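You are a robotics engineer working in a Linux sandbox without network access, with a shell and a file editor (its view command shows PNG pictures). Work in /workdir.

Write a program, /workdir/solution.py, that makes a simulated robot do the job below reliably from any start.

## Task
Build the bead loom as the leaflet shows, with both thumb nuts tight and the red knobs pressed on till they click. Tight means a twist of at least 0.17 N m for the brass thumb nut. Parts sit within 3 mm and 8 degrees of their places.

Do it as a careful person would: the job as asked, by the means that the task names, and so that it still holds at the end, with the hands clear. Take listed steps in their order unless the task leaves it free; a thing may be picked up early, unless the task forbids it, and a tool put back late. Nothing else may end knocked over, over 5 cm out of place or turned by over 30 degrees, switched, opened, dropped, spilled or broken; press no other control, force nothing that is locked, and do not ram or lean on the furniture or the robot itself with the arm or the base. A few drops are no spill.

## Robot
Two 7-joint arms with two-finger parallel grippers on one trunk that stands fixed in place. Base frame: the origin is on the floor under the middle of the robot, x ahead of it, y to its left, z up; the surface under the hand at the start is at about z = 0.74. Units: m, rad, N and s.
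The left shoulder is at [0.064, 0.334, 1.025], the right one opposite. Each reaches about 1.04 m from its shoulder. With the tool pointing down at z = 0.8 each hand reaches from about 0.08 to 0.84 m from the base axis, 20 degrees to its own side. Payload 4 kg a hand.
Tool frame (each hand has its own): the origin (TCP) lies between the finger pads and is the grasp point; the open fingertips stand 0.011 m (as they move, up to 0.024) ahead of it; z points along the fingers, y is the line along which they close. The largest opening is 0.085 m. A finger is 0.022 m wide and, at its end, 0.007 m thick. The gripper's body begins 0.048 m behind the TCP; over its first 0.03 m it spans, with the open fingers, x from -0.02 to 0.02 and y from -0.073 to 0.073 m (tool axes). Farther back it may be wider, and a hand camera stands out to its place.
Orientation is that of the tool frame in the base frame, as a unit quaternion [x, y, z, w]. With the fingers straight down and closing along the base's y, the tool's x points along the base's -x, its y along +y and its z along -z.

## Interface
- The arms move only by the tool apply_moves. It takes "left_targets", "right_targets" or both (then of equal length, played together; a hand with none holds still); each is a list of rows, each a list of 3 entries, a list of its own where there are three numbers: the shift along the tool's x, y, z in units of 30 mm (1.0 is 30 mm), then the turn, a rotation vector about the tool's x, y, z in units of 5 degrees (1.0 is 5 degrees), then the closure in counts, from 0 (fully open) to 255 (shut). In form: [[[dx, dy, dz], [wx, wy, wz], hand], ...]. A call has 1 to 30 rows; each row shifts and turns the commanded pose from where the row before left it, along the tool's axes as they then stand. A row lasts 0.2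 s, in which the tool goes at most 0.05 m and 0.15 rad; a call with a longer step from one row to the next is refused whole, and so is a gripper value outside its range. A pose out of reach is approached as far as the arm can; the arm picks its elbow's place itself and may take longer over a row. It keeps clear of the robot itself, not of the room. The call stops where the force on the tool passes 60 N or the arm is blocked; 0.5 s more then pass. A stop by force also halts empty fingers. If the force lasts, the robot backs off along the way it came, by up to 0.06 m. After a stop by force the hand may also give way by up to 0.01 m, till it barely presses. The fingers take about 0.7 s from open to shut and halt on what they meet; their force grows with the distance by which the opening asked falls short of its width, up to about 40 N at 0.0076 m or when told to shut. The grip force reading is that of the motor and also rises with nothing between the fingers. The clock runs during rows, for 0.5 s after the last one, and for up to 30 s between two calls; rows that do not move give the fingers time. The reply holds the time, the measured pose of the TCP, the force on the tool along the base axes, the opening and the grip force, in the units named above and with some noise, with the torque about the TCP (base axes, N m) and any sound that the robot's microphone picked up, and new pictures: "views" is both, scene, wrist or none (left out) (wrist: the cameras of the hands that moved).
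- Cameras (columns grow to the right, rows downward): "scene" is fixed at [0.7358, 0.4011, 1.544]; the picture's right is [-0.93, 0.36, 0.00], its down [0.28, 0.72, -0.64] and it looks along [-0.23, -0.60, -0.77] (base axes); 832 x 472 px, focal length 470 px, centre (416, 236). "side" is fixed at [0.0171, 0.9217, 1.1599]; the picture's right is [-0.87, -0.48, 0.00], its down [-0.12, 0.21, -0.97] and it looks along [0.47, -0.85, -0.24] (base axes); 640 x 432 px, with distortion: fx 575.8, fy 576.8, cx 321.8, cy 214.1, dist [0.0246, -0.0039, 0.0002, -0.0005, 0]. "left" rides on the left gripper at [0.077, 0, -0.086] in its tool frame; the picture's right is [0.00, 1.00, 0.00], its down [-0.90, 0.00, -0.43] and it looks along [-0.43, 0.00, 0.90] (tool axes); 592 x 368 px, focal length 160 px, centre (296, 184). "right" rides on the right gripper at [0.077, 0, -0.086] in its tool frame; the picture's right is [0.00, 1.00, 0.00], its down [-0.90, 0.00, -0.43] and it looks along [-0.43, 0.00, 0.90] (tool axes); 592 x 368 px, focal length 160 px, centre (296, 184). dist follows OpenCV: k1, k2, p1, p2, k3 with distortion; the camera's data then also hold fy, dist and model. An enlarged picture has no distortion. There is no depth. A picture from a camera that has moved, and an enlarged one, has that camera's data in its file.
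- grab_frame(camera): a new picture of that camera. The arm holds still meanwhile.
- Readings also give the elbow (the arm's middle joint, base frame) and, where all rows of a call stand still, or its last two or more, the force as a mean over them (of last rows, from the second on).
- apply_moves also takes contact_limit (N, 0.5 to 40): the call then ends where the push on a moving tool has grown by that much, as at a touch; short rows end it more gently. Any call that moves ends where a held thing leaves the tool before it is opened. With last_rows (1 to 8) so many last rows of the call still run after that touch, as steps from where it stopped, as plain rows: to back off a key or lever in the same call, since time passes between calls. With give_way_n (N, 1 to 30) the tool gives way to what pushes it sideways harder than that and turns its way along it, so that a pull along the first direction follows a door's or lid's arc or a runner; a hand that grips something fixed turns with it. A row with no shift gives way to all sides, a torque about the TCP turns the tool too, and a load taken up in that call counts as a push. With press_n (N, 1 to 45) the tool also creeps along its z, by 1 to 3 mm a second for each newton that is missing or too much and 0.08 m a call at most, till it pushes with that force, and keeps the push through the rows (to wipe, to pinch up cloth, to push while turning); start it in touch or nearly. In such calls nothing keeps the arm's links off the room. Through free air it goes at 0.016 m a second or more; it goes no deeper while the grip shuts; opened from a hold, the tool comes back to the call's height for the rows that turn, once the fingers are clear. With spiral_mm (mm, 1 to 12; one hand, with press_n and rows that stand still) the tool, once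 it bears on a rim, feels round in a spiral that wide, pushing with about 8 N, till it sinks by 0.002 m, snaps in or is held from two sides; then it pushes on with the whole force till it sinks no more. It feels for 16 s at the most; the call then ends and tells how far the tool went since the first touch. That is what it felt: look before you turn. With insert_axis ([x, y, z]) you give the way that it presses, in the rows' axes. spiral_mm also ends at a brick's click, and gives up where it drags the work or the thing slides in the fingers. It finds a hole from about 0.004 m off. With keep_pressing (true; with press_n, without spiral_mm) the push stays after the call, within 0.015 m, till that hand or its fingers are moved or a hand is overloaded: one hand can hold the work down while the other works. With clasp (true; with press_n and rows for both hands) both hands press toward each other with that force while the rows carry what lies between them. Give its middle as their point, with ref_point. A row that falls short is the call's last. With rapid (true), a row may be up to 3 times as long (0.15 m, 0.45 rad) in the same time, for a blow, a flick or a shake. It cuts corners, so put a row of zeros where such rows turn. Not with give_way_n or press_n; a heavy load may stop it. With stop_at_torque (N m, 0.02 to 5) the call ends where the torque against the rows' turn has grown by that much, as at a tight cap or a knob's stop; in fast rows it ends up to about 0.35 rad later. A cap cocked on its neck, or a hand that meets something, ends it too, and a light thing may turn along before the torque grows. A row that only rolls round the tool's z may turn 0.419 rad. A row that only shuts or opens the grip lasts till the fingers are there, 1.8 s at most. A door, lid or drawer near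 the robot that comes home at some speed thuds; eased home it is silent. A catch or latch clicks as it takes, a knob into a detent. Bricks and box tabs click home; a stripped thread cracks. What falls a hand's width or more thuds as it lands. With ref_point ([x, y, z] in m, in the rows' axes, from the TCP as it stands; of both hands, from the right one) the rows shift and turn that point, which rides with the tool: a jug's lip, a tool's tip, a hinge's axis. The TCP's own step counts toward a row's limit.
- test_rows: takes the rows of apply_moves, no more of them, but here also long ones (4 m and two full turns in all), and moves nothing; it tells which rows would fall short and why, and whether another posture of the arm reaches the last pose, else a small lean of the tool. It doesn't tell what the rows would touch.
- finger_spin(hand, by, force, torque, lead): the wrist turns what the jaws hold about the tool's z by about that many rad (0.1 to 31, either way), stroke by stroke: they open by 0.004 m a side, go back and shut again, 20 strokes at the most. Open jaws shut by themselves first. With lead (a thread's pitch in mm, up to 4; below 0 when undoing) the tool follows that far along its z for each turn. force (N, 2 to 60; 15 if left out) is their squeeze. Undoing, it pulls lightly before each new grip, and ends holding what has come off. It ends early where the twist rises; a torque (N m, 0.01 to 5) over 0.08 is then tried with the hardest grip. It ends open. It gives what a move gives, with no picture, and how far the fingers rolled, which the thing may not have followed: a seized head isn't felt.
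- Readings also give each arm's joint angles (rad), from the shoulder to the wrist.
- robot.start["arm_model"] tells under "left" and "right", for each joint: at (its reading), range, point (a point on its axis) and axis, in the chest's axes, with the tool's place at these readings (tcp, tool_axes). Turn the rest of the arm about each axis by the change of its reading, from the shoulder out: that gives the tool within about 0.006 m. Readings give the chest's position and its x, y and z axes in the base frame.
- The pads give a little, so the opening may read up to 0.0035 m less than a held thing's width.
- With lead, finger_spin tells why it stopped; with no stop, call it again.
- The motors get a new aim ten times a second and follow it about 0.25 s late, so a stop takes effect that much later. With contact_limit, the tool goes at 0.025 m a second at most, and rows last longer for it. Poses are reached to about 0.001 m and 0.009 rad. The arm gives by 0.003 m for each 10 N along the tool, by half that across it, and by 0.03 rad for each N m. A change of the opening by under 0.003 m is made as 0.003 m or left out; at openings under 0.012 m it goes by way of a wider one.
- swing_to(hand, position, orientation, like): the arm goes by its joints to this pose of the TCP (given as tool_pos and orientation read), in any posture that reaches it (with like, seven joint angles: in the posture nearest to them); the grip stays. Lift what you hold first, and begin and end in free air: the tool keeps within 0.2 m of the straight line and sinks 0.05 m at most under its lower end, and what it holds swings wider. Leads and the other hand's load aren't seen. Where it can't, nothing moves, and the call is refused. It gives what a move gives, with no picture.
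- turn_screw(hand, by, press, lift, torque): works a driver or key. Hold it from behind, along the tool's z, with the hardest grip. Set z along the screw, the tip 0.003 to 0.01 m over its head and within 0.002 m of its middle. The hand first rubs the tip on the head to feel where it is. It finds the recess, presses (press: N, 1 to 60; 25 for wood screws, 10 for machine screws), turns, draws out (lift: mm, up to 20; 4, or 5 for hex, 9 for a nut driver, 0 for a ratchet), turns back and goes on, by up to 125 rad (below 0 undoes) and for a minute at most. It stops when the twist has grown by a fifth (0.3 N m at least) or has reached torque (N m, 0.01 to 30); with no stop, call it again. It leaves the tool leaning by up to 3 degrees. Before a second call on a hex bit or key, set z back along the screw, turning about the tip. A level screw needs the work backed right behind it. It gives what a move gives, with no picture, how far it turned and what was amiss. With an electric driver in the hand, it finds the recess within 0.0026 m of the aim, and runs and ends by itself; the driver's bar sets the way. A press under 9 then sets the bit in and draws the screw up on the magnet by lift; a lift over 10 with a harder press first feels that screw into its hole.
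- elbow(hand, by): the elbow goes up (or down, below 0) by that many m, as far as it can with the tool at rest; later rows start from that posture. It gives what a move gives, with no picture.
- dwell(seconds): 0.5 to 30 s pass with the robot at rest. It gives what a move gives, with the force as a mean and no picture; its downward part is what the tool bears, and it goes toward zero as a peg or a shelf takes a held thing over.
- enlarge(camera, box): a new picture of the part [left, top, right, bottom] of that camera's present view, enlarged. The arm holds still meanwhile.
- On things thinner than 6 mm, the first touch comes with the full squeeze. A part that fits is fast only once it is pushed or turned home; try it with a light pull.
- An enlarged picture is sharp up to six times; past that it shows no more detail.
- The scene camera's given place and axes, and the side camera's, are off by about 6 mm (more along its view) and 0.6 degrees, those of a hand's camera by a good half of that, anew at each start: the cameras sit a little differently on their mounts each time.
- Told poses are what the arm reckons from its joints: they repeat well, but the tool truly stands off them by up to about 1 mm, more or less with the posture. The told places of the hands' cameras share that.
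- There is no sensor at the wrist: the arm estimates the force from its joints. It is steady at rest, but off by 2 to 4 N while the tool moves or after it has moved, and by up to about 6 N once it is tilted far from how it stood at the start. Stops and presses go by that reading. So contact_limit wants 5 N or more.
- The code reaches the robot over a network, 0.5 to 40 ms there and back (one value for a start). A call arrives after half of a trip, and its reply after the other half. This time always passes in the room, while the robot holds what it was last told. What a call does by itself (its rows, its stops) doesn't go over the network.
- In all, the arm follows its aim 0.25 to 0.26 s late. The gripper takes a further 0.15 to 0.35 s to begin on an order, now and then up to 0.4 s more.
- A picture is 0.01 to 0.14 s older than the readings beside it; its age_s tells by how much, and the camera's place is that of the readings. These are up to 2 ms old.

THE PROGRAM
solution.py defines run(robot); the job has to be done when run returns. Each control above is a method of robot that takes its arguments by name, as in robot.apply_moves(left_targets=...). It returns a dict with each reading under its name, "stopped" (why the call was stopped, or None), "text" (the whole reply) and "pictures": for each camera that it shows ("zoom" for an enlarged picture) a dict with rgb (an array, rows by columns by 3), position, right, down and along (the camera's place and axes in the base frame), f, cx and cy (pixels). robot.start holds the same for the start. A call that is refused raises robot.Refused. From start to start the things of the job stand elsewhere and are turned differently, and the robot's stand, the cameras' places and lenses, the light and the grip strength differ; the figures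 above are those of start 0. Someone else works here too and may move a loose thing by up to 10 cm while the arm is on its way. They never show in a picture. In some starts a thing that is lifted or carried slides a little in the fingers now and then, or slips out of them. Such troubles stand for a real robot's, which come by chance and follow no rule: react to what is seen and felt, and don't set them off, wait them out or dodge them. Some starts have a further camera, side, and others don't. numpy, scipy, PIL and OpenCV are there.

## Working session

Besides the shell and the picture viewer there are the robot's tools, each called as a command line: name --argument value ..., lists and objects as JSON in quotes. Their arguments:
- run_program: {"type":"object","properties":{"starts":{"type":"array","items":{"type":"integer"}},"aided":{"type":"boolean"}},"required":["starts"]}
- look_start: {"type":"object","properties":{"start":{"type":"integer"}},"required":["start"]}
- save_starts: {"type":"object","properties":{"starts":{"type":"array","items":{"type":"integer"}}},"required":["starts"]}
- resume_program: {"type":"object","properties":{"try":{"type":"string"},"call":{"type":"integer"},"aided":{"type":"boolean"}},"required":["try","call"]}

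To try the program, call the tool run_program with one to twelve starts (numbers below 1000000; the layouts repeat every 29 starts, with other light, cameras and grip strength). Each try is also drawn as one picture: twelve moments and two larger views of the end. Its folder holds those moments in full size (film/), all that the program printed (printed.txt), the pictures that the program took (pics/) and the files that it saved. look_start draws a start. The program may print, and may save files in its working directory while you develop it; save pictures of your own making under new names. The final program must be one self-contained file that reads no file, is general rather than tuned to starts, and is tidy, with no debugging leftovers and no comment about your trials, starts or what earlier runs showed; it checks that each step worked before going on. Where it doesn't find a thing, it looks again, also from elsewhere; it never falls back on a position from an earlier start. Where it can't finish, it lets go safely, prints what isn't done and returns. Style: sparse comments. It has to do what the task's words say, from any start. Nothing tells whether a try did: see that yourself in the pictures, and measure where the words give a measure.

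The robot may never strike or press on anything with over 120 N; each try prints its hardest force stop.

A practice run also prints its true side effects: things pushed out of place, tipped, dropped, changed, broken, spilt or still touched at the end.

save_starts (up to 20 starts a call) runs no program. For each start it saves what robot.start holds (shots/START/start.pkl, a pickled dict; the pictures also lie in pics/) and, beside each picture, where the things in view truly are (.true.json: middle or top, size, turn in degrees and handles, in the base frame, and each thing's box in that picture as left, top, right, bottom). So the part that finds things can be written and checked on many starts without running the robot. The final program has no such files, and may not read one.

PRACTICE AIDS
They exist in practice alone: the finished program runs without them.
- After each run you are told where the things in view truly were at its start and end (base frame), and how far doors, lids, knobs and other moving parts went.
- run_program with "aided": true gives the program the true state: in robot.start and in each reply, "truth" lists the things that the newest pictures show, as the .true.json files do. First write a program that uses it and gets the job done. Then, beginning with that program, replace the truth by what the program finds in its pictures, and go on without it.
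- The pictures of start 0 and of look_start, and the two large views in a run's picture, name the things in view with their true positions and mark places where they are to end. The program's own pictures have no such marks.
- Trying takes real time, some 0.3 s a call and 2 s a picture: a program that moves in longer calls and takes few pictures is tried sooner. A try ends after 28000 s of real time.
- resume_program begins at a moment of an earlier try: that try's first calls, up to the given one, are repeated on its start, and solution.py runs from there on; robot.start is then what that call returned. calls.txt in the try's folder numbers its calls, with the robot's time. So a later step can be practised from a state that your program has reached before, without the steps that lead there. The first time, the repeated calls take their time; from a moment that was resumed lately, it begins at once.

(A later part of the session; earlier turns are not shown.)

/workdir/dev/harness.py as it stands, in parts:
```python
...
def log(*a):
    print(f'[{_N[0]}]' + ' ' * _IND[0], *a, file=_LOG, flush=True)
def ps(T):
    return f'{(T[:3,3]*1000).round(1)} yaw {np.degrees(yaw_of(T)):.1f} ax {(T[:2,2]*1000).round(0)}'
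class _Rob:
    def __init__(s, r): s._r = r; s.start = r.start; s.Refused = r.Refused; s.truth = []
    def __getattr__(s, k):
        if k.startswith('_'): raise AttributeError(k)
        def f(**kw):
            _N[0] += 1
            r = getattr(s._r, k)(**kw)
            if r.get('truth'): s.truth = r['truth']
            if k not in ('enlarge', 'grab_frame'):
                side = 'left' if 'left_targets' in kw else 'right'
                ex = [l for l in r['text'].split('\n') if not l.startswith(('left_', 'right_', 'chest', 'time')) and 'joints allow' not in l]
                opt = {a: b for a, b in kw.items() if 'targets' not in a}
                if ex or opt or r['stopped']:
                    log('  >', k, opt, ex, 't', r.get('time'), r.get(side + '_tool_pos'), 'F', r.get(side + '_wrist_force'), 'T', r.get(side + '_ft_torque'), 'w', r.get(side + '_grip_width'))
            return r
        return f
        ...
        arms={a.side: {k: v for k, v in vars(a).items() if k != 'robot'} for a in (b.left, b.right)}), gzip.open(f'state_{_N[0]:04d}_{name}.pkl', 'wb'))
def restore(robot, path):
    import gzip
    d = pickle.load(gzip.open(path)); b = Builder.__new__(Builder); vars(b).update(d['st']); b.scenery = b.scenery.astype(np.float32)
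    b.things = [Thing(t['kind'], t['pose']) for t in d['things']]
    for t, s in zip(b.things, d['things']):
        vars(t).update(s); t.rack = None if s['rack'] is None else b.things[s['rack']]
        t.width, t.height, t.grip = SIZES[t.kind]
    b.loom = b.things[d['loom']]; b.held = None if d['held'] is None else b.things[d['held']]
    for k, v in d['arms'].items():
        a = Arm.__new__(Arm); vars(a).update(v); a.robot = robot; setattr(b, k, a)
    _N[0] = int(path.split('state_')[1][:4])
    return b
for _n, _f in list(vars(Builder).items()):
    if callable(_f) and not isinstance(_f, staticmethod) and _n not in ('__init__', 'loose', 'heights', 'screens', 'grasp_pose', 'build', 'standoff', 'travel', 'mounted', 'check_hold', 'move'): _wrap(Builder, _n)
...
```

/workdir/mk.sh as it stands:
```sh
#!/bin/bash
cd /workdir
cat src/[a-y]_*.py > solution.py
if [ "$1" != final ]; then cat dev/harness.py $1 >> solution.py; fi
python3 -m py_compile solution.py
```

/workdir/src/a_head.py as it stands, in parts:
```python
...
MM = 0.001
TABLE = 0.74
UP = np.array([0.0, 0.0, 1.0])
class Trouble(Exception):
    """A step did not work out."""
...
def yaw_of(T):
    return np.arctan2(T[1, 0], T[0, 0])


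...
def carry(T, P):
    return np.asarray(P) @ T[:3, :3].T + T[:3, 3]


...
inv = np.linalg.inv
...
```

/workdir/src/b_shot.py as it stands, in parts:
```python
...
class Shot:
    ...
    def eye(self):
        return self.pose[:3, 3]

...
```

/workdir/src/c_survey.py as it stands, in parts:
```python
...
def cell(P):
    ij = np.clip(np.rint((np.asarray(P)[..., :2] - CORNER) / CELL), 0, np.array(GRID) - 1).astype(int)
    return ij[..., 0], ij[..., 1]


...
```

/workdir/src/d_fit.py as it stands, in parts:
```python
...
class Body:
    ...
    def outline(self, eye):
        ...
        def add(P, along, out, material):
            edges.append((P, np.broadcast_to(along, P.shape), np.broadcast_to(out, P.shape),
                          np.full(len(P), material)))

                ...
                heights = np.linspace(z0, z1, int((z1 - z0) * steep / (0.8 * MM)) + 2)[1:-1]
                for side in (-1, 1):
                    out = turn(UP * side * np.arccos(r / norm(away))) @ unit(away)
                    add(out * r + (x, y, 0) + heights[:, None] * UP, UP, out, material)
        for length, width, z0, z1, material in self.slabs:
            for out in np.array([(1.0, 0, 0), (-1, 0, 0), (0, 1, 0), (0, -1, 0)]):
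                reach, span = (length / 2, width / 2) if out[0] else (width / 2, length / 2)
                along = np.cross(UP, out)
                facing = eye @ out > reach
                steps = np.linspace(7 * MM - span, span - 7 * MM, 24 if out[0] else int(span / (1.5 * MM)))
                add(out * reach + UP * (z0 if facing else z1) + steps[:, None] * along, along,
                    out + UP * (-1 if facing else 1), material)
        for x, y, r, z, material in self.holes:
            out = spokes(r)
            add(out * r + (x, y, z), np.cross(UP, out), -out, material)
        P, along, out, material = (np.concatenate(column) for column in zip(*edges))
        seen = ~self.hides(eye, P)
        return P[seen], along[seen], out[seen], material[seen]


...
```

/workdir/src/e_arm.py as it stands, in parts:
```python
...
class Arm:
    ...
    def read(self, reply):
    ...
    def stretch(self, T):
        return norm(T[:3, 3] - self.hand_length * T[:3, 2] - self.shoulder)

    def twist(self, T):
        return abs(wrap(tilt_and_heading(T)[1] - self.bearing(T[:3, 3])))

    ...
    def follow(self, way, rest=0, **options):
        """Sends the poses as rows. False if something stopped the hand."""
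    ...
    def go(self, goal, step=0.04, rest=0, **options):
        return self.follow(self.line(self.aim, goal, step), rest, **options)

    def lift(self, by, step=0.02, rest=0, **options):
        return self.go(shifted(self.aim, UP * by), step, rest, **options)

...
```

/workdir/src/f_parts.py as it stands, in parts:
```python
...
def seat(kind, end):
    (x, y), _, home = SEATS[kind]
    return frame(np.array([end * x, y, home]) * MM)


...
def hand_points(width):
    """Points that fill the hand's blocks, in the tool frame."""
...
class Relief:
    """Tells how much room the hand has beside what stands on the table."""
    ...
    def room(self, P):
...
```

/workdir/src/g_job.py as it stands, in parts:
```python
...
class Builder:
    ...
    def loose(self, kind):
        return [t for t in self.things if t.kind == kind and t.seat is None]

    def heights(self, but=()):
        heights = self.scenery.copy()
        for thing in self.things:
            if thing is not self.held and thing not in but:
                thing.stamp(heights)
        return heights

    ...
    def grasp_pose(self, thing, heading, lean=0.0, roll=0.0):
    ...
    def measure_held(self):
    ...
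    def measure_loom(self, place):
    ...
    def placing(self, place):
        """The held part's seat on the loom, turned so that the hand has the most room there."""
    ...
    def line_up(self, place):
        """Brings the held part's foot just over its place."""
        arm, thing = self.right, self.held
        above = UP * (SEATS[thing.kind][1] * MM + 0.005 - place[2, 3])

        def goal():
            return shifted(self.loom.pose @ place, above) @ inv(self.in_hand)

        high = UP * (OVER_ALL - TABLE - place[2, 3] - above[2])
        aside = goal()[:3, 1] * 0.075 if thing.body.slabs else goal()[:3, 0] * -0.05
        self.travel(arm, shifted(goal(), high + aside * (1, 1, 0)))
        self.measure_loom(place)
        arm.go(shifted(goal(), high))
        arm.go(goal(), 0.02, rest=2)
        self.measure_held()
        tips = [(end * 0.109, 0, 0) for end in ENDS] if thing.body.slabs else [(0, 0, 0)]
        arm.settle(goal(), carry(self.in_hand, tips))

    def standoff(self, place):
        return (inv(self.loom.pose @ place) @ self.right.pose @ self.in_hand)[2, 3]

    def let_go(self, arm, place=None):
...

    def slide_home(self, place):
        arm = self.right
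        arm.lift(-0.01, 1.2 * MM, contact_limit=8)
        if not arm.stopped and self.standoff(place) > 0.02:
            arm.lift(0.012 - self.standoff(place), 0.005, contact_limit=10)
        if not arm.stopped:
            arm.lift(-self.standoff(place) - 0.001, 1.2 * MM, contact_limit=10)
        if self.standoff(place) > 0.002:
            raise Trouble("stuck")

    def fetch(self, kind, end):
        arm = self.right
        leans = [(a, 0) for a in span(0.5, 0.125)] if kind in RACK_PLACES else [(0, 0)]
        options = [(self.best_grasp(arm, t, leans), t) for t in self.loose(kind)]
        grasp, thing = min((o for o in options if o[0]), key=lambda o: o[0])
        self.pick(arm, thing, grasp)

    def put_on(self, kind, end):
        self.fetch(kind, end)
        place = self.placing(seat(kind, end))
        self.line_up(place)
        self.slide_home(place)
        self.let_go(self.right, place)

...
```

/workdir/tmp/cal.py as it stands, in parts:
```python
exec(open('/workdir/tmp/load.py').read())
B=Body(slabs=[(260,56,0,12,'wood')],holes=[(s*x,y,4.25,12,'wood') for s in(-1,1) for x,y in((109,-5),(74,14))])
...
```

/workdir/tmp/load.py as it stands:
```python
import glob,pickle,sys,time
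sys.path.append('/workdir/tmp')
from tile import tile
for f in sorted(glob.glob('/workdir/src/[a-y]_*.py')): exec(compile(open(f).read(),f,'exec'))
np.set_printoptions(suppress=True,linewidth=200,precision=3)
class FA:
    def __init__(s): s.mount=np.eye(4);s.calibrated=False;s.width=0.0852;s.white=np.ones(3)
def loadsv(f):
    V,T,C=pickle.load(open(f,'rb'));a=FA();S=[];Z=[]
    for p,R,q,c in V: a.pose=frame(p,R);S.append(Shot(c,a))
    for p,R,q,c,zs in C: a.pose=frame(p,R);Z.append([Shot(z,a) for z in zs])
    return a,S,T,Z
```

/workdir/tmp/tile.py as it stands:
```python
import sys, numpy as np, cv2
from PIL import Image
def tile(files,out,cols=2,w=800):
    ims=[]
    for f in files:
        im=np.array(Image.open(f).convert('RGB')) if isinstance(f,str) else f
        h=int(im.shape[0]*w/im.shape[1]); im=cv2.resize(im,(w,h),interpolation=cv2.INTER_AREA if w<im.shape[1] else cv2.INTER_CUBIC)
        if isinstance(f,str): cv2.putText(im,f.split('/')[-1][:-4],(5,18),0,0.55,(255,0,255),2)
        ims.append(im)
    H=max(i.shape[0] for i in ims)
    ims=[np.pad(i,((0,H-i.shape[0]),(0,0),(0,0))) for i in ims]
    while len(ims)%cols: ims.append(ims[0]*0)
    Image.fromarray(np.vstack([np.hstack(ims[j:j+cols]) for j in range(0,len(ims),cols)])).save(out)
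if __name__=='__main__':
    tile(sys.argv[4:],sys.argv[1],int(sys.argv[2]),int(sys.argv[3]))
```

View /workdir/tmp/t.png

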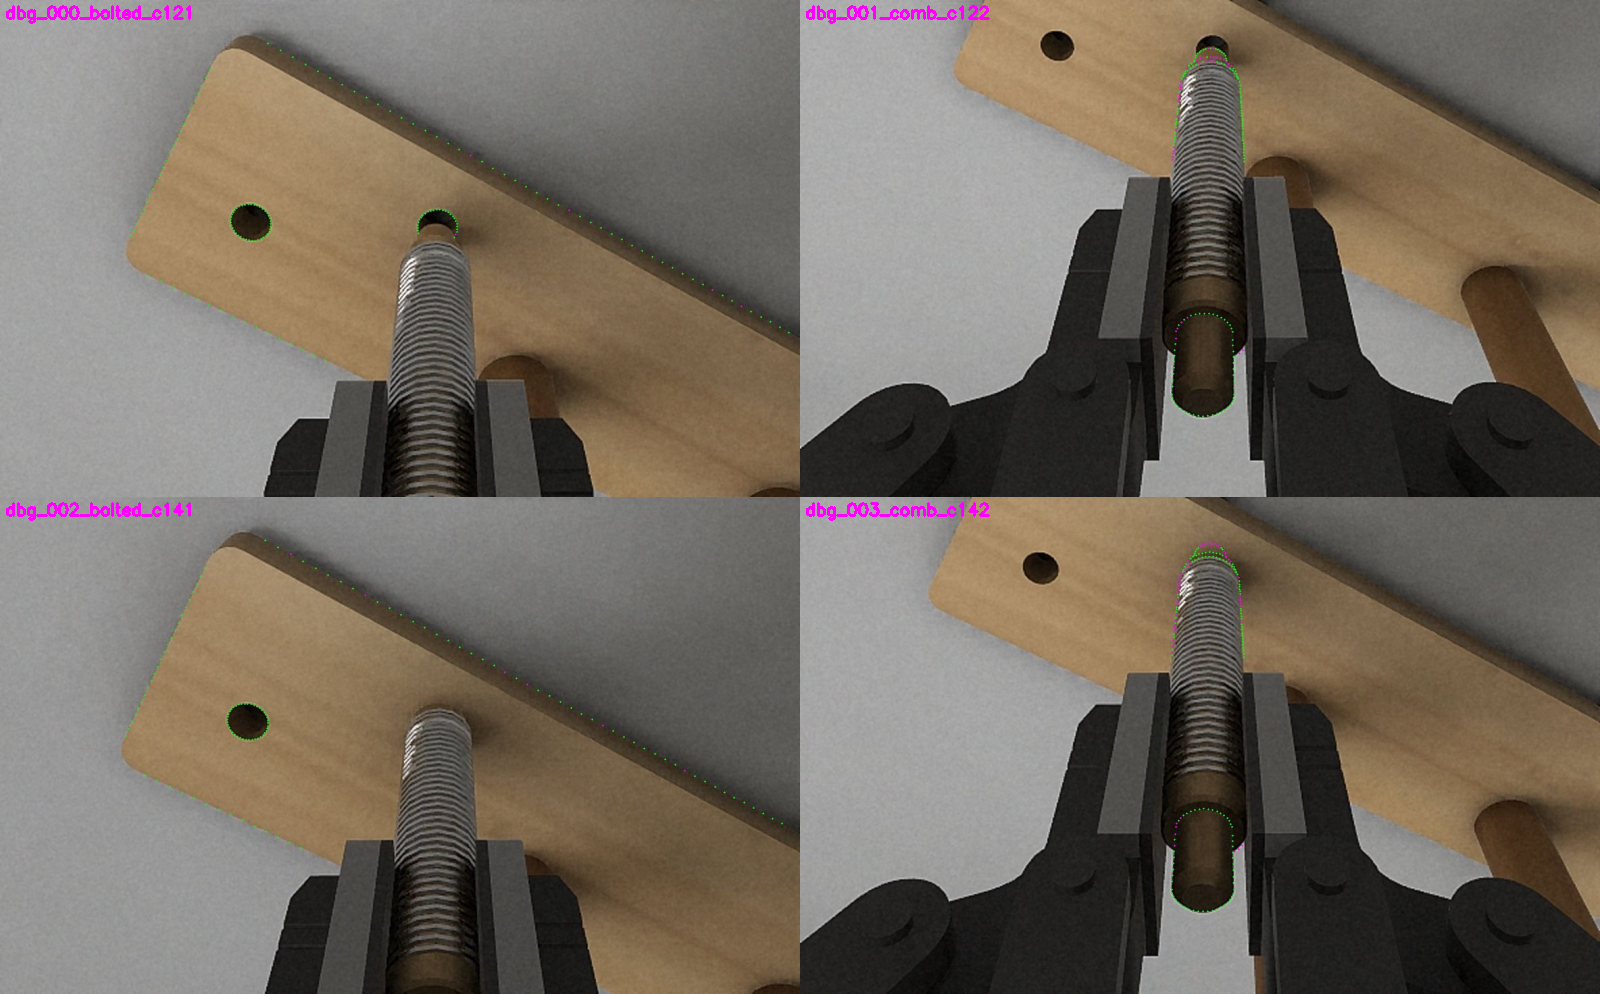

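```bash
cd /workdir
python3 - <<'E'
s=open('src/g_job.py').read()
a=s.index('    def slide_home'); b=s.index('    def fetch')
s=s[:a]+'''    def slide_home(self, place):
        arm = self.right
        before = self.standoff(place)
        arm.lift(-0.011, 1.2 * MM, rest=2)
        if before - self.standoff(place) < 0.008:
            raise Trouble("on the rim")
        if self.standoff(place) > 0.015:
            arm.lift(0.004 - self.standoff(place), 0.005 if self.held.kind == "spacer" else 0.0015, contact_limit=18)
        if self.standoff(place) < 0.015:
            arm.lift(-self.standoff(place) - 0.001, 1.2 * MM, rest=2, contact_limit=18)
        if self.standoff(place) > 0.002:
            raise Trouble("stuck")
        return self.standoff(place), arm.force[2]

'''+s[b:]
s=s.replace('''        arm.go(goal(), 0.02, rest=2)
        self.measure_held()
''','''        arm.go(goal(), 0.02, rest=2)
        self.measure_held()
        if thing.kind in ("comb", "roller"):
            self.measure_loom(place)
''')
open('src/g_job.py','w').write(s)
E
cat > tmp/x1.py <<'E'
def main(robot):
    b = restore(robot, '/workdir/runs/009_start23/state_0120_line_up.pkl')
    arm = b.right
    place = seat('comb', -1)
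    b.slide_home(place); b.let_go(arm, place)
    b.put_on('comb', 1); b.put_on('roller', -1); b.put_on('roller', 1); b.put_on('plain', 1)
E
./mk.sh tmp/x1.py
```

```text
(no output)
```

resume_program --try "009_start23" --call 120 --aided true

```text
start 23: the program ran to its end; ended at 284 s after 49 calls; force stops 0; side effects: loom roller0 is still touched; picture: runs/011_start23/film.png
truly, at the start (base frame, m): bolted loom side middle [0.448, -0.215, 0.801], turned -74.0 degrees; plain loom side middle [0.725, -0.202, 0.746], turned -88.0 degrees; oak spacer tube middle [0.708, 0.041, 0.8], turned -112.0 degrees; spring comb middle [0.654, 0.063, 0.8], turned -112.0 degrees; warp roller middle [0.601, 0.085, 0.812], turned -112.0 degrees; black ratchet disc middle [0.406, 0.05, 0.744], turned 25.0 degrees; oak spacer tube middle [0.673, -0.407, 0.8], turned -104.0 degrees; spring comb middle [0.616, -0.393, 0.8], turned -104.0 degrees; warp roller middle [0.56, -0.379, 0.812], turned -104.0 degrees; black ratchet disc middle [0.607, -0.298, 0.744], turned -56.0 degrees; brass thumb nut middle [0.559, -0.084, 0.745], turned -50.0 degrees; red roller knob middle [0.478, 0.031, 0.75], turned 179.0 degrees; brass thumb nut middle [0.655, -0.168, 0.745], turned -55.0 degrees; red roller knob middle [0.673, -0.473, 0.75], turned -56.0 degrees; oak parts rack middle [0.616, -0.393, 0.758], turned -104.0 degrees; gold barrel bead middle [0.554, -0.536, 0.749], turned -110.0 degrees
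truly, at the end (base frame, m): bolted loom side middle [0.448, -0.214, 0.801], turned -74.0 degrees; plain loom side middle [0.725, -0.202, 0.746], turned -88.0 degrees; oak spacer tube middle [0.447, -0.254, 0.792], turned -116.0 degrees; spring comb middle [0.482, -0.282, 0.792], turned -145.0 degrees; warp roller middle [0.413, -0.111, 0.804], turned 114.0 degrees; black ratchet disc middle [0.406, 0.05, 0.744], turned 25.0 degrees; oak spacer tube middle [0.426, -0.181, 0.792], turned -107.0 degrees; spring comb middle [0.441, -0.14, 0.792], turned -47.0 degrees; warp roller middle [0.56, -0.379, 0.812], turned -103.0 degrees; black ratchet disc middle [0.607, -0.298, 0.744], turned -56.0 degrees; brass thumb nut middle [0.559, -0.084, 0.745], turned -50.0 degrees; red roller knob middle [0.478, 0.031, 0.75], turned 179.0 degrees; brass thumb nut middle [0.655, -0.168, 0.745], turned -55.0 degrees; red roller knob middle [0.673, -0.473, 0.75], turned -56.0 degrees; oak parts rack middle [0.654, 0.063, 0.758], turned -112.0 degrees; white pot lid middle [0.397, 0.445, 0.745], turned -90.0 degrees
r', 1); b.put_on('plain', 1)
                         ~~~~~~~~^^^^^^^^^^^^^^
  File "solution.py", line 1120, in g
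    r = f(self, *a, **k)
  File "solution.py", line 1049, in put_on
    self.slide_home(place)
    ~~~~~~~~~~~~~~~^^^^^^^
  File "solution.py", line 1120, in g
    r = f(self, *a, **k)
  File "solution.py", line 1035, in slide_home
    raise Trouble("stuck")
<run_path>.Trouble: stuck

real 70 s; ['169:slide_home:stuck']
```

```bash
cd /workdir && tail -n 75 runs/011_start23/log.txt | head -62| cut -c1-350; cd runs/011_start23; python3 ../../tmp/tile.py /workdir/tmp/t.png 3 600 $(ls dbg_* | tail -6)
```

```text
[127]     fit comb #0 share 0.76 n 187 [655.2  63.7 748.8] yaw -22.3 ax [0. 0.] d [-0.09 -0.07 -0.25] [-0.  0. -0.]
[127]     -> True
[129]    inspect right comb[655.  64. 749.] 3
[130]     fit comb #1 share 0.77 n 200 [655.2  63.7 748.5] yaw -22.3 ax [0. 0.] d [ 0.17  0.26 -0.28] [-0.  0.  0.]
[130]     -> True
[132]      > apply_moves {'contact_limit': 10} [] t 226.2 [0.6539, 0.0646, 0.8373] F [-2.5, 1.4, 0.0] T [-0.21, -0.23, 0.12] w 0.0304
[132]    settle [653.7  64.  837.4] yaw -10.0 ax [123. -22.] .. 0.0005
[134]     miss [[-0.18, -0.02, -0.03]] rot [ 5. -1. -6.] F [-2.6  0.6 -0.5]
[136]    in_hand [-10.1  -0.4  88.7] yaw 12.6 ax [125.   3.] w 0.0133
[136]  placing [74. 14.  1.] yaw 0.0 ax [0. 0.]
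[136]   -> [74. 14.  1.] yaw 30.0 ax [0. 0.]
[136]  line_up [74. 14.  1.] yaw 30.0 ax [0. 0.]
[137]   measure_loom [74. 14.  1.] yaw 30.0 ax [0. 0.]
[138]    fit bolted #2 share 1.00 n 194 [ 450.  -214.9  739.5] yaw -73.6 ax [-0.  0.] d [ 0.22 -0.16  0.47] [-0. -0. -0.]
[140]   measure_held
[141]    fit comb #3 share 0.72 n 159 [ 484.3 -281.4  756.4] yaw -30.8 ax [4. 0.] d [ 0.01 -0.17 -0.04] [-2. -0.  0.]
[141]    in_hand [-10.1  -0.5  88.7] yaw 0.0 ax [125.   1.] w 0.0133
[141]   measure_loom [74. 14.  1.] yaw 30.0 ax [0. 0.]
[142]    fit bolted #4 share 0.74 n 161 [ 448.1 -215.3  739.5] yaw -72.6 ax [0. 0.] d [-0.37  0.61 -0.  ] [-0. -0. -4.]
[142]   settle [ 482.4 -281.3  845.8] yaw -42.6 ax [ 91. -86.] ..
[143]    miss [[-0.18, 0.02, -0.32]] rot [ 5. -2. -1.] F [-1.3  1.8  1.6]
[143]  slide_home [74. 14.  1.] yaw 30.0 ax [0. 0.]
[145]     > apply_moves {'contact_limit': 18} [] t 245.3 [0.4828, -0.2805, 0.8294] F [0.0, 0.0, 4.6] T [-0.12, -0.07, 0.24] w 0.0133
[145]   -> (-0.0003848,4.6)
[145]  let_go right [74. 14.  1.] yaw 30.0 ax [0. 0.]
[147] put_on roller -1
[147]  fetch roller -1
[147]   best_grasp right roller[ 561. -379.  749.] ((-0.5,0),(-0.375,0),(-0.25,0),(-0.125,0),(0,0),(0.125,0))
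[147]    -> (0.8009,6.109,0,0)
[147]   best_grasp right roller[601.  84. 749.] ((-0.5,0),(-0.375,0),(-0.25,0),(-0.125,0),(0,0),(0.125,0))
[147]    -> (0.8003,0.6981,0,0)
[147]   pick right roller[601.  84. 749.] (0.8003,0.6981,0,0)
[149]    inspect right roller[601.  84. 749.] 10
[150]     fit roller #5 share 0.88 n 225 [601.5  85.6 749. ] yaw -22.3 ax [-0.  0.] d [-0.04 -0.08  0.03] [-0. -0. -0.]
[150]     -> True
[152]    inspect right roller[602.  86. 749.] 3
[153]     fit roller #6 share 0.87 n 242 [601.5  85.8 749.1] yaw -22.3 ax [-0.  0.] d [ 0.08 -0.28  0.03] [-0. -0. -0.]
[153]     -> True
[155]      > apply_moves {'contact_limit': 10} [] t 262.3 [0.601, 0.0864, 0.8373] F [-0.7, 1.7, 2.8] T [-0.46, 0.05, 0.25] w 0.0405
[155]    settle [601.5  85.9 837.7] yaw 40.0 ax [0. 0.] .. 0.0005
[157]     miss [[0.09, 0.27, -0.37]] rot [ 1. -4.  0.] F [-1.9  0.9  1.1]
[159]    in_hand [ 0.5  0.1 89.2] yaw 62.3 ax [-4. -2.] w 0.024
[159]  placing [-109.   -5.    1.] yaw 0.0 ax [0. 0.]
[159]   -> [-109.   -5.    1.] yaw -20.0 ax [0. 0.]
[159]  line_up [-109.   -5.    1.] yaw -20.0 ax [0. 0.]
[160]   measure_loom [-109.   -5.    1.] yaw -20.0 ax [0. 0.]
[161]    fit bolted #7 share 0.96 n 154 [ 450.6 -214.2  739.4] yaw -73.6 ax [-0.  0.] d [ 0.17  0.46 -0.1 ] [ 0. -0.  3.]
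[163]   measure_held
[164]    fit roller #8 share 0.82 n 219 [ 414.4 -110.6  756.7] yaw -31.1 ax [ 5. -3.] d [-0.04 -0.16  0.04] [-2. -0.  0.]
[164]    in_hand [ 0.2 -0.1 89.2] yaw -0.0 ax [-4. -4.] w 0.024
[164]   measure_loom [-109.   -5.    1.] yaw -20.0 ax [0. 0.]
[165]    fit bolted #9 share 0.85 n 87 [ 448.8 -213.3  736.7] yaw -73.4 ax [-0.  0.] d [-1.54 -0.95 -2.72] [ 0. -0.  4.]
[165]   settle [ 412.4 -110.5  842.9] yaw -93.4 ax [4. 4.] ..
[167]    miss [[0.1, -0.15, -0.91]] rot [2. 0. 2.] F [-1.7  1.   0.8]
[167]  slide_home [-109.   -5.    1.] yaw -20.0 ax [0. 0.]
[169]     > apply_moves {'contact_limit': 18} [] t 283.6 [0.4131, -0.1105, 0.8298] F [-3.7, 0.2, 10.6] T [-0.33, -0.06, 0.33] w 0.024
[169]   !!! Trouble stuck
[169] Traceback (most recent call last):
  File "solution.py", line 1164, in run
    try: main(_Rob(robot))
         ~~~~^^^^^^^^^^^^^
  File "solution.py", line 1172, in main
```

View /workdir/tmp/t.png

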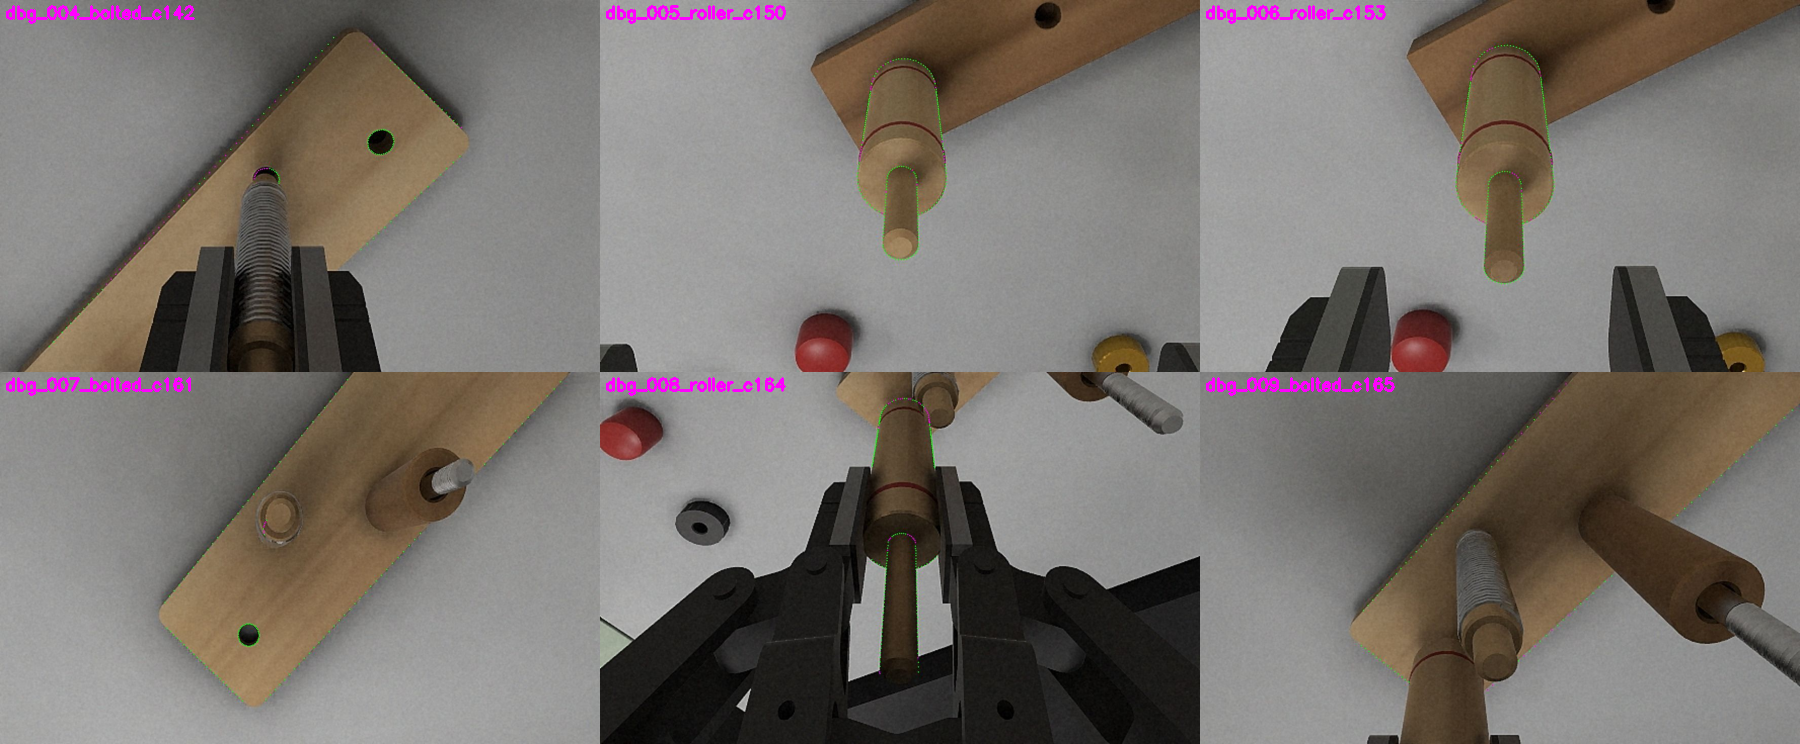

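```bash
cd /workdir && python3 - <<'E'
s=open('src/g_job.py').read()
s=s.replace('''        if thing.kind in ("comb", "roller"):
            self.measure_loom(place)
''','')
open('src/g_job.py','w').write(s)
E
ls runs/011_start23/*.pkl; tail -3 runs/011_start23/calls.txt | cut -c1-200
cat > tmp/x1.py <<'E'
def main(robot):
    b = restore(robot, '/workdir/runs/011_start23/state_0147_put_on.pkl')
    b.put_on('roller', -1); b.put_on('roller', 1); b.put_on('plain', 1)
    b.fetch('nut', -1)
    place = b.placing(seat('nut', -1))
    b.line_up(place)
E
./mk.sh tmp/x1.py
```

```text
runs/011_start23/state_0143_line_up.pkl
runs/011_start23/state_0147_put_on.pkl
runs/011_start23/state_0167_line_up.pkl
167 278.6 s apply_moves
168 281.5 s apply_moves
169 283.6 s apply_moves
```

resume_program --try "011_start23" --call 147 --aided true

```text
start 23: the program ran to its end; ended at 286 s after 25 calls; force stops 0; side effects: loom roller0 is still touched; loom roller0 does not stay where it was left; picture: runs/012_start23/film.png
truly, at the start (base frame, m): bolted loom side middle [0.448, -0.215, 0.801], turned -74.0 degrees; plain loom side middle [0.725, -0.202, 0.746], turned -88.0 degrees; oak spacer tube middle [0.708, 0.041, 0.8], turned -112.0 degrees; spring comb middle [0.654, 0.063, 0.8], turned -112.0 degrees; warp roller middle [0.601, 0.085, 0.812], turned -112.0 degrees; black ratchet disc middle [0.406, 0.05, 0.744], turned 25.0 degrees; oak spacer tube middle [0.673, -0.407, 0.8], turned -104.0 degrees; spring comb middle [0.616, -0.393, 0.8], turned -104.0 degrees; warp roller middle [0.56, -0.379, 0.812], turned -104.0 degrees; black ratchet disc middle [0.607, -0.298, 0.744], turned -56.0 degrees; brass thumb nut middle [0.559,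 -0.084, 0.745], turned -50.0 degrees; red roller knob middle [0.478, 0.031, 0.75], turned 179.0 degrees; brass thumb nut middle [0.655, -0.168, 0.745], turned -55.0 degrees; red roller knob middle [0.673, -0.473, 0.75], turned -56.0 degrees; oak parts rack middle [0.616, -0.393, 0.758], turned -104.0 degrees; gold barrel bead middle [0.554, -0.536, 0.749], turned -110.0 degrees
truly, at the end (base frame, m): bolted loom side middle [0.449, -0.215, 0.801], turned -74.0 degrees; plain loom side middle [0.725, -0.202, 0.746], turned -88.0 degrees; oak spacer tube middle [0.448, -0.255, 0.792], turned -116.0 degrees; spring comb middle [0.483, -0.282, 0.792], turned -145.0 degrees; warp roller middle [0.415, -0.111, 0.814], turned 114.0 degrees; black ratchet disc middle [0.406, 0.05, 0.744], turned 25.0 degrees; oak spacer tube middle [0.427, -0.181, 0.792], turned -107.0 degrees; spring comb middle [0.442, -0.14, 0.792], turned -47.0 degrees; warp roller middle [0.56, -0.379, 0.812], turned -103.0 degrees; black ratchet disc middle [0.607, -0.298, 0.744], turned -56.0 degrees; brass thumb nut middle [0.559, -0.084, 0.745], turned -50.0 degrees; red roller knob middle [0.478, 0.031, 0.75], turned 179.0 degrees; brass thumb nut middle [0.655, -0.168, 0.745], turned -55.0 degrees; red roller knob middle [0.673, -0.473, 0.75], turned -56.0 degrees; oak parts rack middle [0.654, 0.063, 0.758], turned -112.0 degrees; white pot lid middle [0.397, 0.445, 0.745], turned -90.0 degrees
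t_on('roller', 1); b.put_on('plain', 1)
    ~~~~~~~~^^^^^^^^^^^^^^
  File "solution.py", line 1118, in g
    r = f(self, *a, **k)
  File "solution.py", line 1047, in put_on
    self.slide_home(place)
    ~~~~~~~~~~~~~~~^^^^^^^
  File "solution.py", line 1118, in g
    r = f(self, *a, **k)
  File "solution.py", line 1027, in slide_home
    raise Trouble("on the rim")
<run_path>.Trouble: on the rim

real 69 s; ['172:slide_home:on the rim']
```

```bash
cd /workdir && grep -v '^ ' runs/012_start23/log.txt | tail -n 22 | cut -c1-350; ls runs/012_start23/pics | tail -5; ls runs/012_start23/film
```

```text
[152]    inspect right roller[602.  86. 749.] 3
[153]     fit roller #1 share 0.86 n 241 [601.7  85.7 749.1] yaw -22.3 ax [-0.  0.] d [0.15 0.32 0.02] [-0. -0. -0.]
[153]     -> True
[155]      > apply_moves {'contact_limit': 10} [] t 262.0 [0.6013, 0.0858, 0.8374] F [0.1, 1.4, 0.9] T [-0.31, 0.12, 0.21] w 0.0405
[155]    settle [601.7  85.7 837.7] yaw 40.0 ax [0. 0.] .. 0.0005
[156]     miss [[0.1, 0.12, -0.08]] rot [-2. -5. -4.] F [0.1 1.6 1. ]
[158]    in_hand [ 0.4  0.4 88.8] yaw 62.5 ax [-2. -5.] w 0.024
[158]  placing [-109.   -5.    1.] yaw 0.0 ax [0. 0.]
[158]   -> [-109.   -5.    1.] yaw -20.0 ax [0. 0.]
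[158]  line_up [-109.   -5.    1.] yaw -20.0 ax [0. 0.]
[159]   measure_loom [-109.   -5.    1.] yaw -20.0 ax [0. 0.]
[160]    fit bolted #2 share 0.96 n 154 [ 450.7 -214.2  739.5] yaw -73.6 ax [-0.  0.] d [ 0.23 -0.12 -0.01] [ 0. -0.  3.]
[162]   measure_held
[163]    fit roller #3 share 0.84 n 220 [ 414.7 -111.5  757.3] yaw -31.1 ax [4. 6.] d [ 0.02 -0.47  0.  ] [-5. -0.  0.]
[163]    in_hand [ 0.1  0.5 88.8] yaw -0.0 ax [ -2. -11.] w 0.024
[163]   settle [ 414.7 -111.1  845.3] yaw -93.6 ax [11.  2.] ..
[171]    miss [[-0.26, -0.41, -0.05]] rot [-4. -2. -5.] F [-2.4  0.5  0.6]
[171]  slide_home [-109.   -5.    1.] yaw -20.0 ax [0. 0.]
[172]   !!! Trouble on the rim
[172] Traceback (most recent call last):
<run_path>.Trouble: on the rim

181_zoom.png
189_zoom.json
189_zoom.png
192_zoom.json
192_zoom.png
00_204s.png
01_216s.png
02_216s.png
03_227s.png
04_240s.png
05_240s.png
06_255s.png
07_255s.png
08_270s.png
09_286s.png
10_286s.png
11_286s.png
```

```bash
cd /workdir && python3 -c "
import cv2,numpy as np
a=cv2.imread('runs/011_start23/dbg_004_bolted_c142.jpg')[30:450,400:950];b=cv2.imread('runs/011_start23/dbg_007_bolted_c161.jpg')[250:670,280:830]
cv2.imwrite('tmp/t.png',cv2.resize(np.hstack([a,b]),None,fx=1.5,fy=1.5,interpolation=cv2.INTER_CUBIC))"; cat runs/012_start23/pics/189_zoom.json; ls runs/012_start23/pics runs/011_start23/pics
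```

```text
{"position": [0.4339, -0.1261, 1.0704], "right": [-0.4992, -0.8664, -0.0078], "down": [-0.7832, 0.4473, 0.4319], "along": [-0.3707, 0.2217, -0.902], "f": 702.5, "cx": 253.0, "cy": 522.1, "age_s": 0.047}runs/011_start23/pics:
151_zoom.json
151_zoom.png
154_zoom.json
154_zoom.png
163_zoom.json
163_zoom.png
166_zoom.json
166_zoom.png
167_zoom.json
167_zoom.png
177_zoom.json
177_zoom.png
180_zoom.json
180_zoom.png
189_zoom.json
189_zoom.png
192_zoom.json
192_zoom.png
193_zoom.json
193_zoom.png

runs/012_start23/pics:
178_zoom.json
178_zoom.png
181_zoom.json
181_zoom.png
189_zoom.json
189_zoom.png
192_zoom.json
192_zoom.png
```

View /workdir/tmp/t.png

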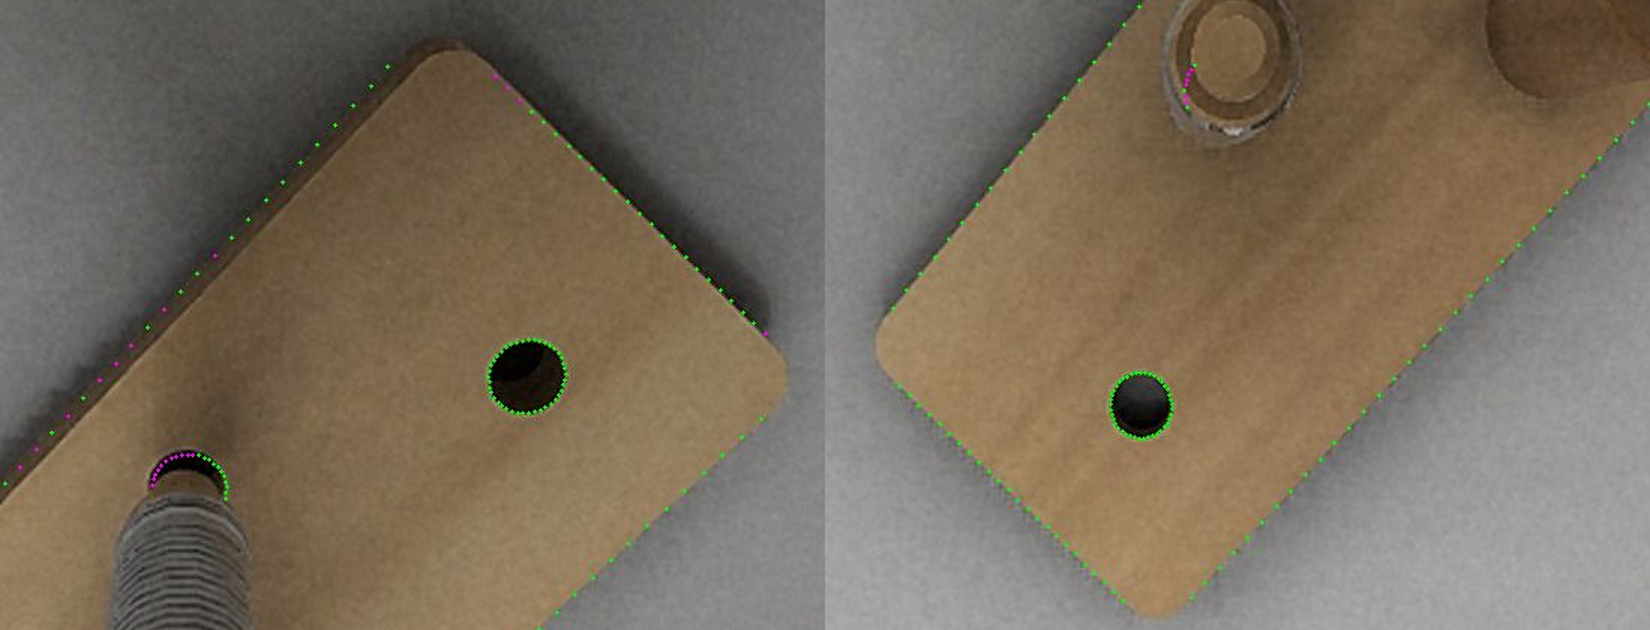

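```bash
cd /workdir && python3 - <<'E'
s=open('src/d_fit.py').read()
s=s.replace('''                facing = eye @ out > reach
                steps = np.linspace(7 * MM - span, span - 7 * MM, 24 if out[0] else int(span / (1.5 * MM)))
                add(out * reach + UP * (z0 if facing else z1) + steps[:, None] * along, along,
                    out + UP * (-1 if facing else 1), material)
''','''                steps = np.linspace(7 * MM - span, span - 7 * MM, 24 if out[0] else int(span / (1.5 * MM)))
                P = out * reach + steps[:, None] * along
                add(P + UP * z1, along, out, material)
                if eye @ out - reach > 0.25 * (eye[2] - z1):
                    add(P[::3] + UP * z0, along, out, material)
''')
open('src/d_fit.py','w').write(s)
s=open('src/g_job.py').read()
s=s.replace('''        if before - self.standoff(place) < 0.008:
            raise Trouble("on the rim")
''','''        if before - self.standoff(place) < 0.008:
            arm.lift(0.003, rest=1)
            arm.follow([], 3, press_n=12, spiral_mm=3, insert_axis=(-arm.aim[2, :3]).tolist())
        if before - self.standoff(place) < 0.008:
            raise Trouble("on the rim")
''')
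open('src/g_job.py','w').write(s)
E
cat > tmp/x1.py <<'E'
def main(robot):
    b = restore(robot, '/workdir/runs/012_start23/state_0171_line_up.pkl')
    arm = b.right
    place = seat('roller', -1)
    b.slide_home(place); b.let_go(arm, place)
    log('aim off', ps(inv(arm.aim) @ arm.pose))
    b.put_on('roller', 1); b.put_on('plain', 1)
    b.fetch('nut', -1)
    place = b.placing(seat('nut', -1))
    b.measure_loom = lambda p: None
    b.line_up(place)
E
./mk.sh tmp/x1.py
```

```text
(no output)
```

resume_program --try "012_start23" --call 171 --aided true

```text
start 23: the program ran to its end; ended at 342 s after 42 calls; force stops 0; side effects: none; picture: runs/013_start23/film.png
truly, at the start (base frame, m): bolted loom side middle [0.448, -0.215, 0.801], turned -74.0 degrees; plain loom side middle [0.725, -0.202, 0.746], turned -88.0 degrees; oak spacer tube middle [0.708, 0.041, 0.8], turned -112.0 degrees; spring comb middle [0.654, 0.063, 0.8], turned -112.0 degrees; warp roller middle [0.601, 0.085, 0.812], turned -112.0 degrees; black ratchet disc middle [0.406, 0.05, 0.744], turned 25.0 degrees; oak spacer tube middle [0.673, -0.407, 0.8], turned -104.0 degrees; spring comb middle [0.616, -0.393, 0.8], turned -104.0 degrees; warp roller middle [0.56, -0.379, 0.812], turned -104.0 degrees; black ratchet disc middle [0.607, -0.298, 0.744], turned -56.0 degrees; brass thumb nut middle [0.559, -0.084, 0.745], turned -50.0 degrees; red roller knob middle [0.478, 0.031, 0.75], turned 179.0 degrees; brass thumb nut middle [0.655, -0.168, 0.745], turned -55.0 degrees; red roller knob middle [0.673, -0.473, 0.75], turned -56.0 degrees; oak parts rack middle [0.616, -0.393, 0.758], turned -104.0 degrees; gold barrel bead middle [0.554, -0.536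, 0.749], turned -110.0 degrees
truly, at the end (base frame, m): bolted loom side middle [0.449, -0.216, 0.801], turned -74.0 degrees; plain loom side middle [0.725, -0.202, 0.746], turned -88.0 degrees; oak spacer tube middle [0.448, -0.255, 0.792], turned -116.0 degrees; spring comb middle [0.483, -0.283, 0.792], turned -145.0 degrees; warp roller middle [0.415, -0.112, 0.804], turned 114.0 degrees; black ratchet disc middle [0.406, 0.05, 0.744], turned 25.0 degrees; oak spacer tube middle [0.427, -0.182, 0.792], turned -108.0 degrees; spring comb middle [0.442, -0.141, 0.792], turned -47.0 degrees; warp roller middle [0.474, -0.322, 0.804], turned -27.0 degrees; black ratchet disc middle [0.607, -0.298, 0.744], turned -56.0 degrees; brass thumb nut middle [0.559, -0.084, 0.745], turned -50.0 degrees; red roller knob middle [0.478, 0.031, 0.75], turned 179.0 degrees; brass thumb nut middle [0.655, -0.168, 0.745], turned -55.0 degrees; red roller knob middle [0.673, -0.473, 0.75], turned -56.0 degrees; oak parts rack middle [0.616, -0.393, 0.758], turned -103.0 degrees; gold barrel bead middle [0.554, -0.536, 0.749], turned -110.0 degrees
*a, **k)
  File "solution.py", line 1048, in put_on
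    self.fetch(kind, end)
    ~~~~~~~~~~^^^^^^^^^^^
  File "solution.py", line 1122, in g
    r = f(self, *a, **k)
  File "solution.py", line 1044, in fetch
    grasp, thing = min((o for o in options if o[0]), key=lambda o: o[0])
                   ~~~^^^^^^^^^^^^^^^^^^^^^^^^^^^^^^^^^^^^^^^^^^^^^^^^^^
ValueError: min() iterable argument is empty

real 83 s; []
```

```bash
cd /workdir && grep -v '^ ' runs/013_start23/log.txt | grep -v 'best_grasp right roller\|inspect\|-> True'| cut -c1-450 ; cat > tmp/st.py <<'E'
exec(open('/workdir/tmp/load.py').read())
import gzip
_h=open('/workdir/dev/harness.py').read()
_N=[0]
exec(_h[_h.index('def restore'):_h.index('for _n, _f in list')])
exec(_h[_h.index('def ps'):_h.index('class _Rob')])
E
python3 - <<'E'
exec(open('/workdir/tmp/st.py').read())
b=restore(None,sorted(glob.glob('/workdir/runs/013_start23/state_*put_on.pkl'))[-1])
t=b.loose('plain')[0];arm=b.right
h=b.heights([t])
for hd in yaw_of(t.pose)+np.array([0,np.pi]):
    T=b.grasp_pose(t,hd);P=carry(T,hand_points(t.width+.016))
    print(arm.stretch(T),arm.reach,arm.twist(T),Relief(h).room(P))
    bad=P[(P[:,2]-TABLE<Relief(h).grown[0][cell(P)])];print(len(bad),bad[:3])
im=cv2.applyColorMap((b.heights()/0.22*255).clip(0,255).astype(np.uint8),cv2.COLORMAP_JET)
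im[cell(P)]=255
cv2.imwrite('/workdir/tmp/t.png',cv2.resize(im[::-1,::-1],None,fx=2,fy=2))
E
```

```text
[171] slide_home [-109.   -5.    1.] yaw 0.0 ax [0. 0.]
[174]    > apply_moves {'press_n': 12, 'spiral_mm': 3, 'insert_axis': [0.0024249114775078597, 0.010560514762558303, 0.9999412959430535]} ['the right tool went since the first touch: [-0.0003, -0.0005, -0.0103]', 'stopped in row 3 (right hand): it sank and bears again, or is held from two sides; the commanded pose is now the measured one'] t 289.2 [0.4148, -0.1111, 0.8294] F [0.1, 0.8, 0.6] T [-0.21, 0.07, 0.19] w 0.024
[175]    > apply_moves {'contact_limit': 18} [] t 290.3 [0.4148, -0.111, 0.8294] F [-0.6, 0.6, 3.2] T [-0.24, 0.06, 0.2] w 0.024
[175]  -> (5.095e-05,3.2)
[175] let_go right [-109.   -5.    1.] yaw 0.0 ax [0. 0.]
[177] aim off [ 0.3 -0.5 -0.4] yaw -0.3 ax [-5.  1.]
[177] put_on roller 1
[177]  fetch roller 1
[177]    -> (0.8009,6.109,0,0)
[177]   pick right roller[ 561. -379.  749.] (0.8009,6.109,0,0)
[180]     fit roller #0 share 0.86 n 232 [ 561.1 -379.2  749. ] yaw -13.2 ax [0. 0.] d [ 0.26  0.28 -0.02] [-0.  0. -0.]
[183]     fit roller #1 share 0.84 n 246 [ 561.1 -378.9  748.9] yaw -13.2 ax [0. 0.] d [ 0.1  -0.17 -0.07] [-0.  0.  0.]
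[185]      > apply_moves {'contact_limit': 10} [] t 307.3 [0.5622, -0.3782, 0.8354] F [-1.0, 1.0, -0.4] T [-0.27, 0.2, 0.07] w 0.0396
[185]    settle [ 561.1 -378.8  837.6] yaw -10.0 ax [0. 0.] .. 0.0005
[192]     miss [[-0.21, 0.55, 1.97]] rot [-4. -4. -2.] F [-0.6  1.4  0.8]
[194]    in_hand [ 0.1 -0.2 86.8] yaw 3.3 ax [-4. -4.] w 0.024
[194]  placing [109.  -5.   1.] yaw 0.0 ax [0. 0.]
[194]   -> [109.  -5.   1.] yaw 140.0 ax [0. 0.]
[194]  line_up [109.  -5.   1.] yaw 140.0 ax [0. 0.]
[195]   measure_loom [109.  -5.   1.] yaw 140.0 ax [0. 0.]
[196]    fit bolted #2 share 0.99 n 145 [ 449.3 -214.8  739.4] yaw -73.8 ax [-0. -0.] d [-0.01 -0.33 -0.11] [0. 0. 6.]
[198]   measure_held
[199]    fit roller #3 share 0.80 n 215 [ 475.7 -320.4  754.8] yaw 69.8 ax [-1. -6.] d [ 0.21 -0.25  0.05] [-4. -0.  0.]
[199]    in_hand [ 0.3  0.1 86.7] yaw -0.0 ax [-4. -8.] w 0.024
[199]   settle [ 475.5 -321.   843.1] yaw 66.2 ax [-9. -1.] ..
[209]    miss [[0.27, 0.55, 1.24]] rot [-6. -1. -0.] F [-1.7  0.4  0.8]
[209]  slide_home [109.  -5.   1.] yaw 140.0 ax [0. 0.]
[211]     > apply_moves {'contact_limit': 18} [] t 338.5 [0.4757, -0.3221, 0.8275] F [0.6, 1.7, 4.3] T [-0.36, 0.17, -0.02] w 0.024
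[211]   -> (0.0003619,4.3)
[211]  let_go right [109.  -5.   1.] yaw 140.0 ax [0. 0.]
[213] put_on plain 1
[213]  fetch plain 1
[213]   best_grasp right plain[ 722. -200.  740.] ((0,0))
[213] Traceback (most recent call last):
ValueError: min() iterable argument is empty

0.6760163561672812 0.7192681015789502 1.7349589719481007 0.0
14 [[ 0.773 -0.196  0.758]
 [ 0.773 -0.201  0.758]
 [ 0.773 -0.196  0.758]]
0.6760163561672812 0.7192681015789502 1.4066336816416927 0.0
14 [[ 0.773 -0.201  0.758]
 [ 0.773 -0.196  0.758]
 [ 0.773 -0.201  0.758]]
```

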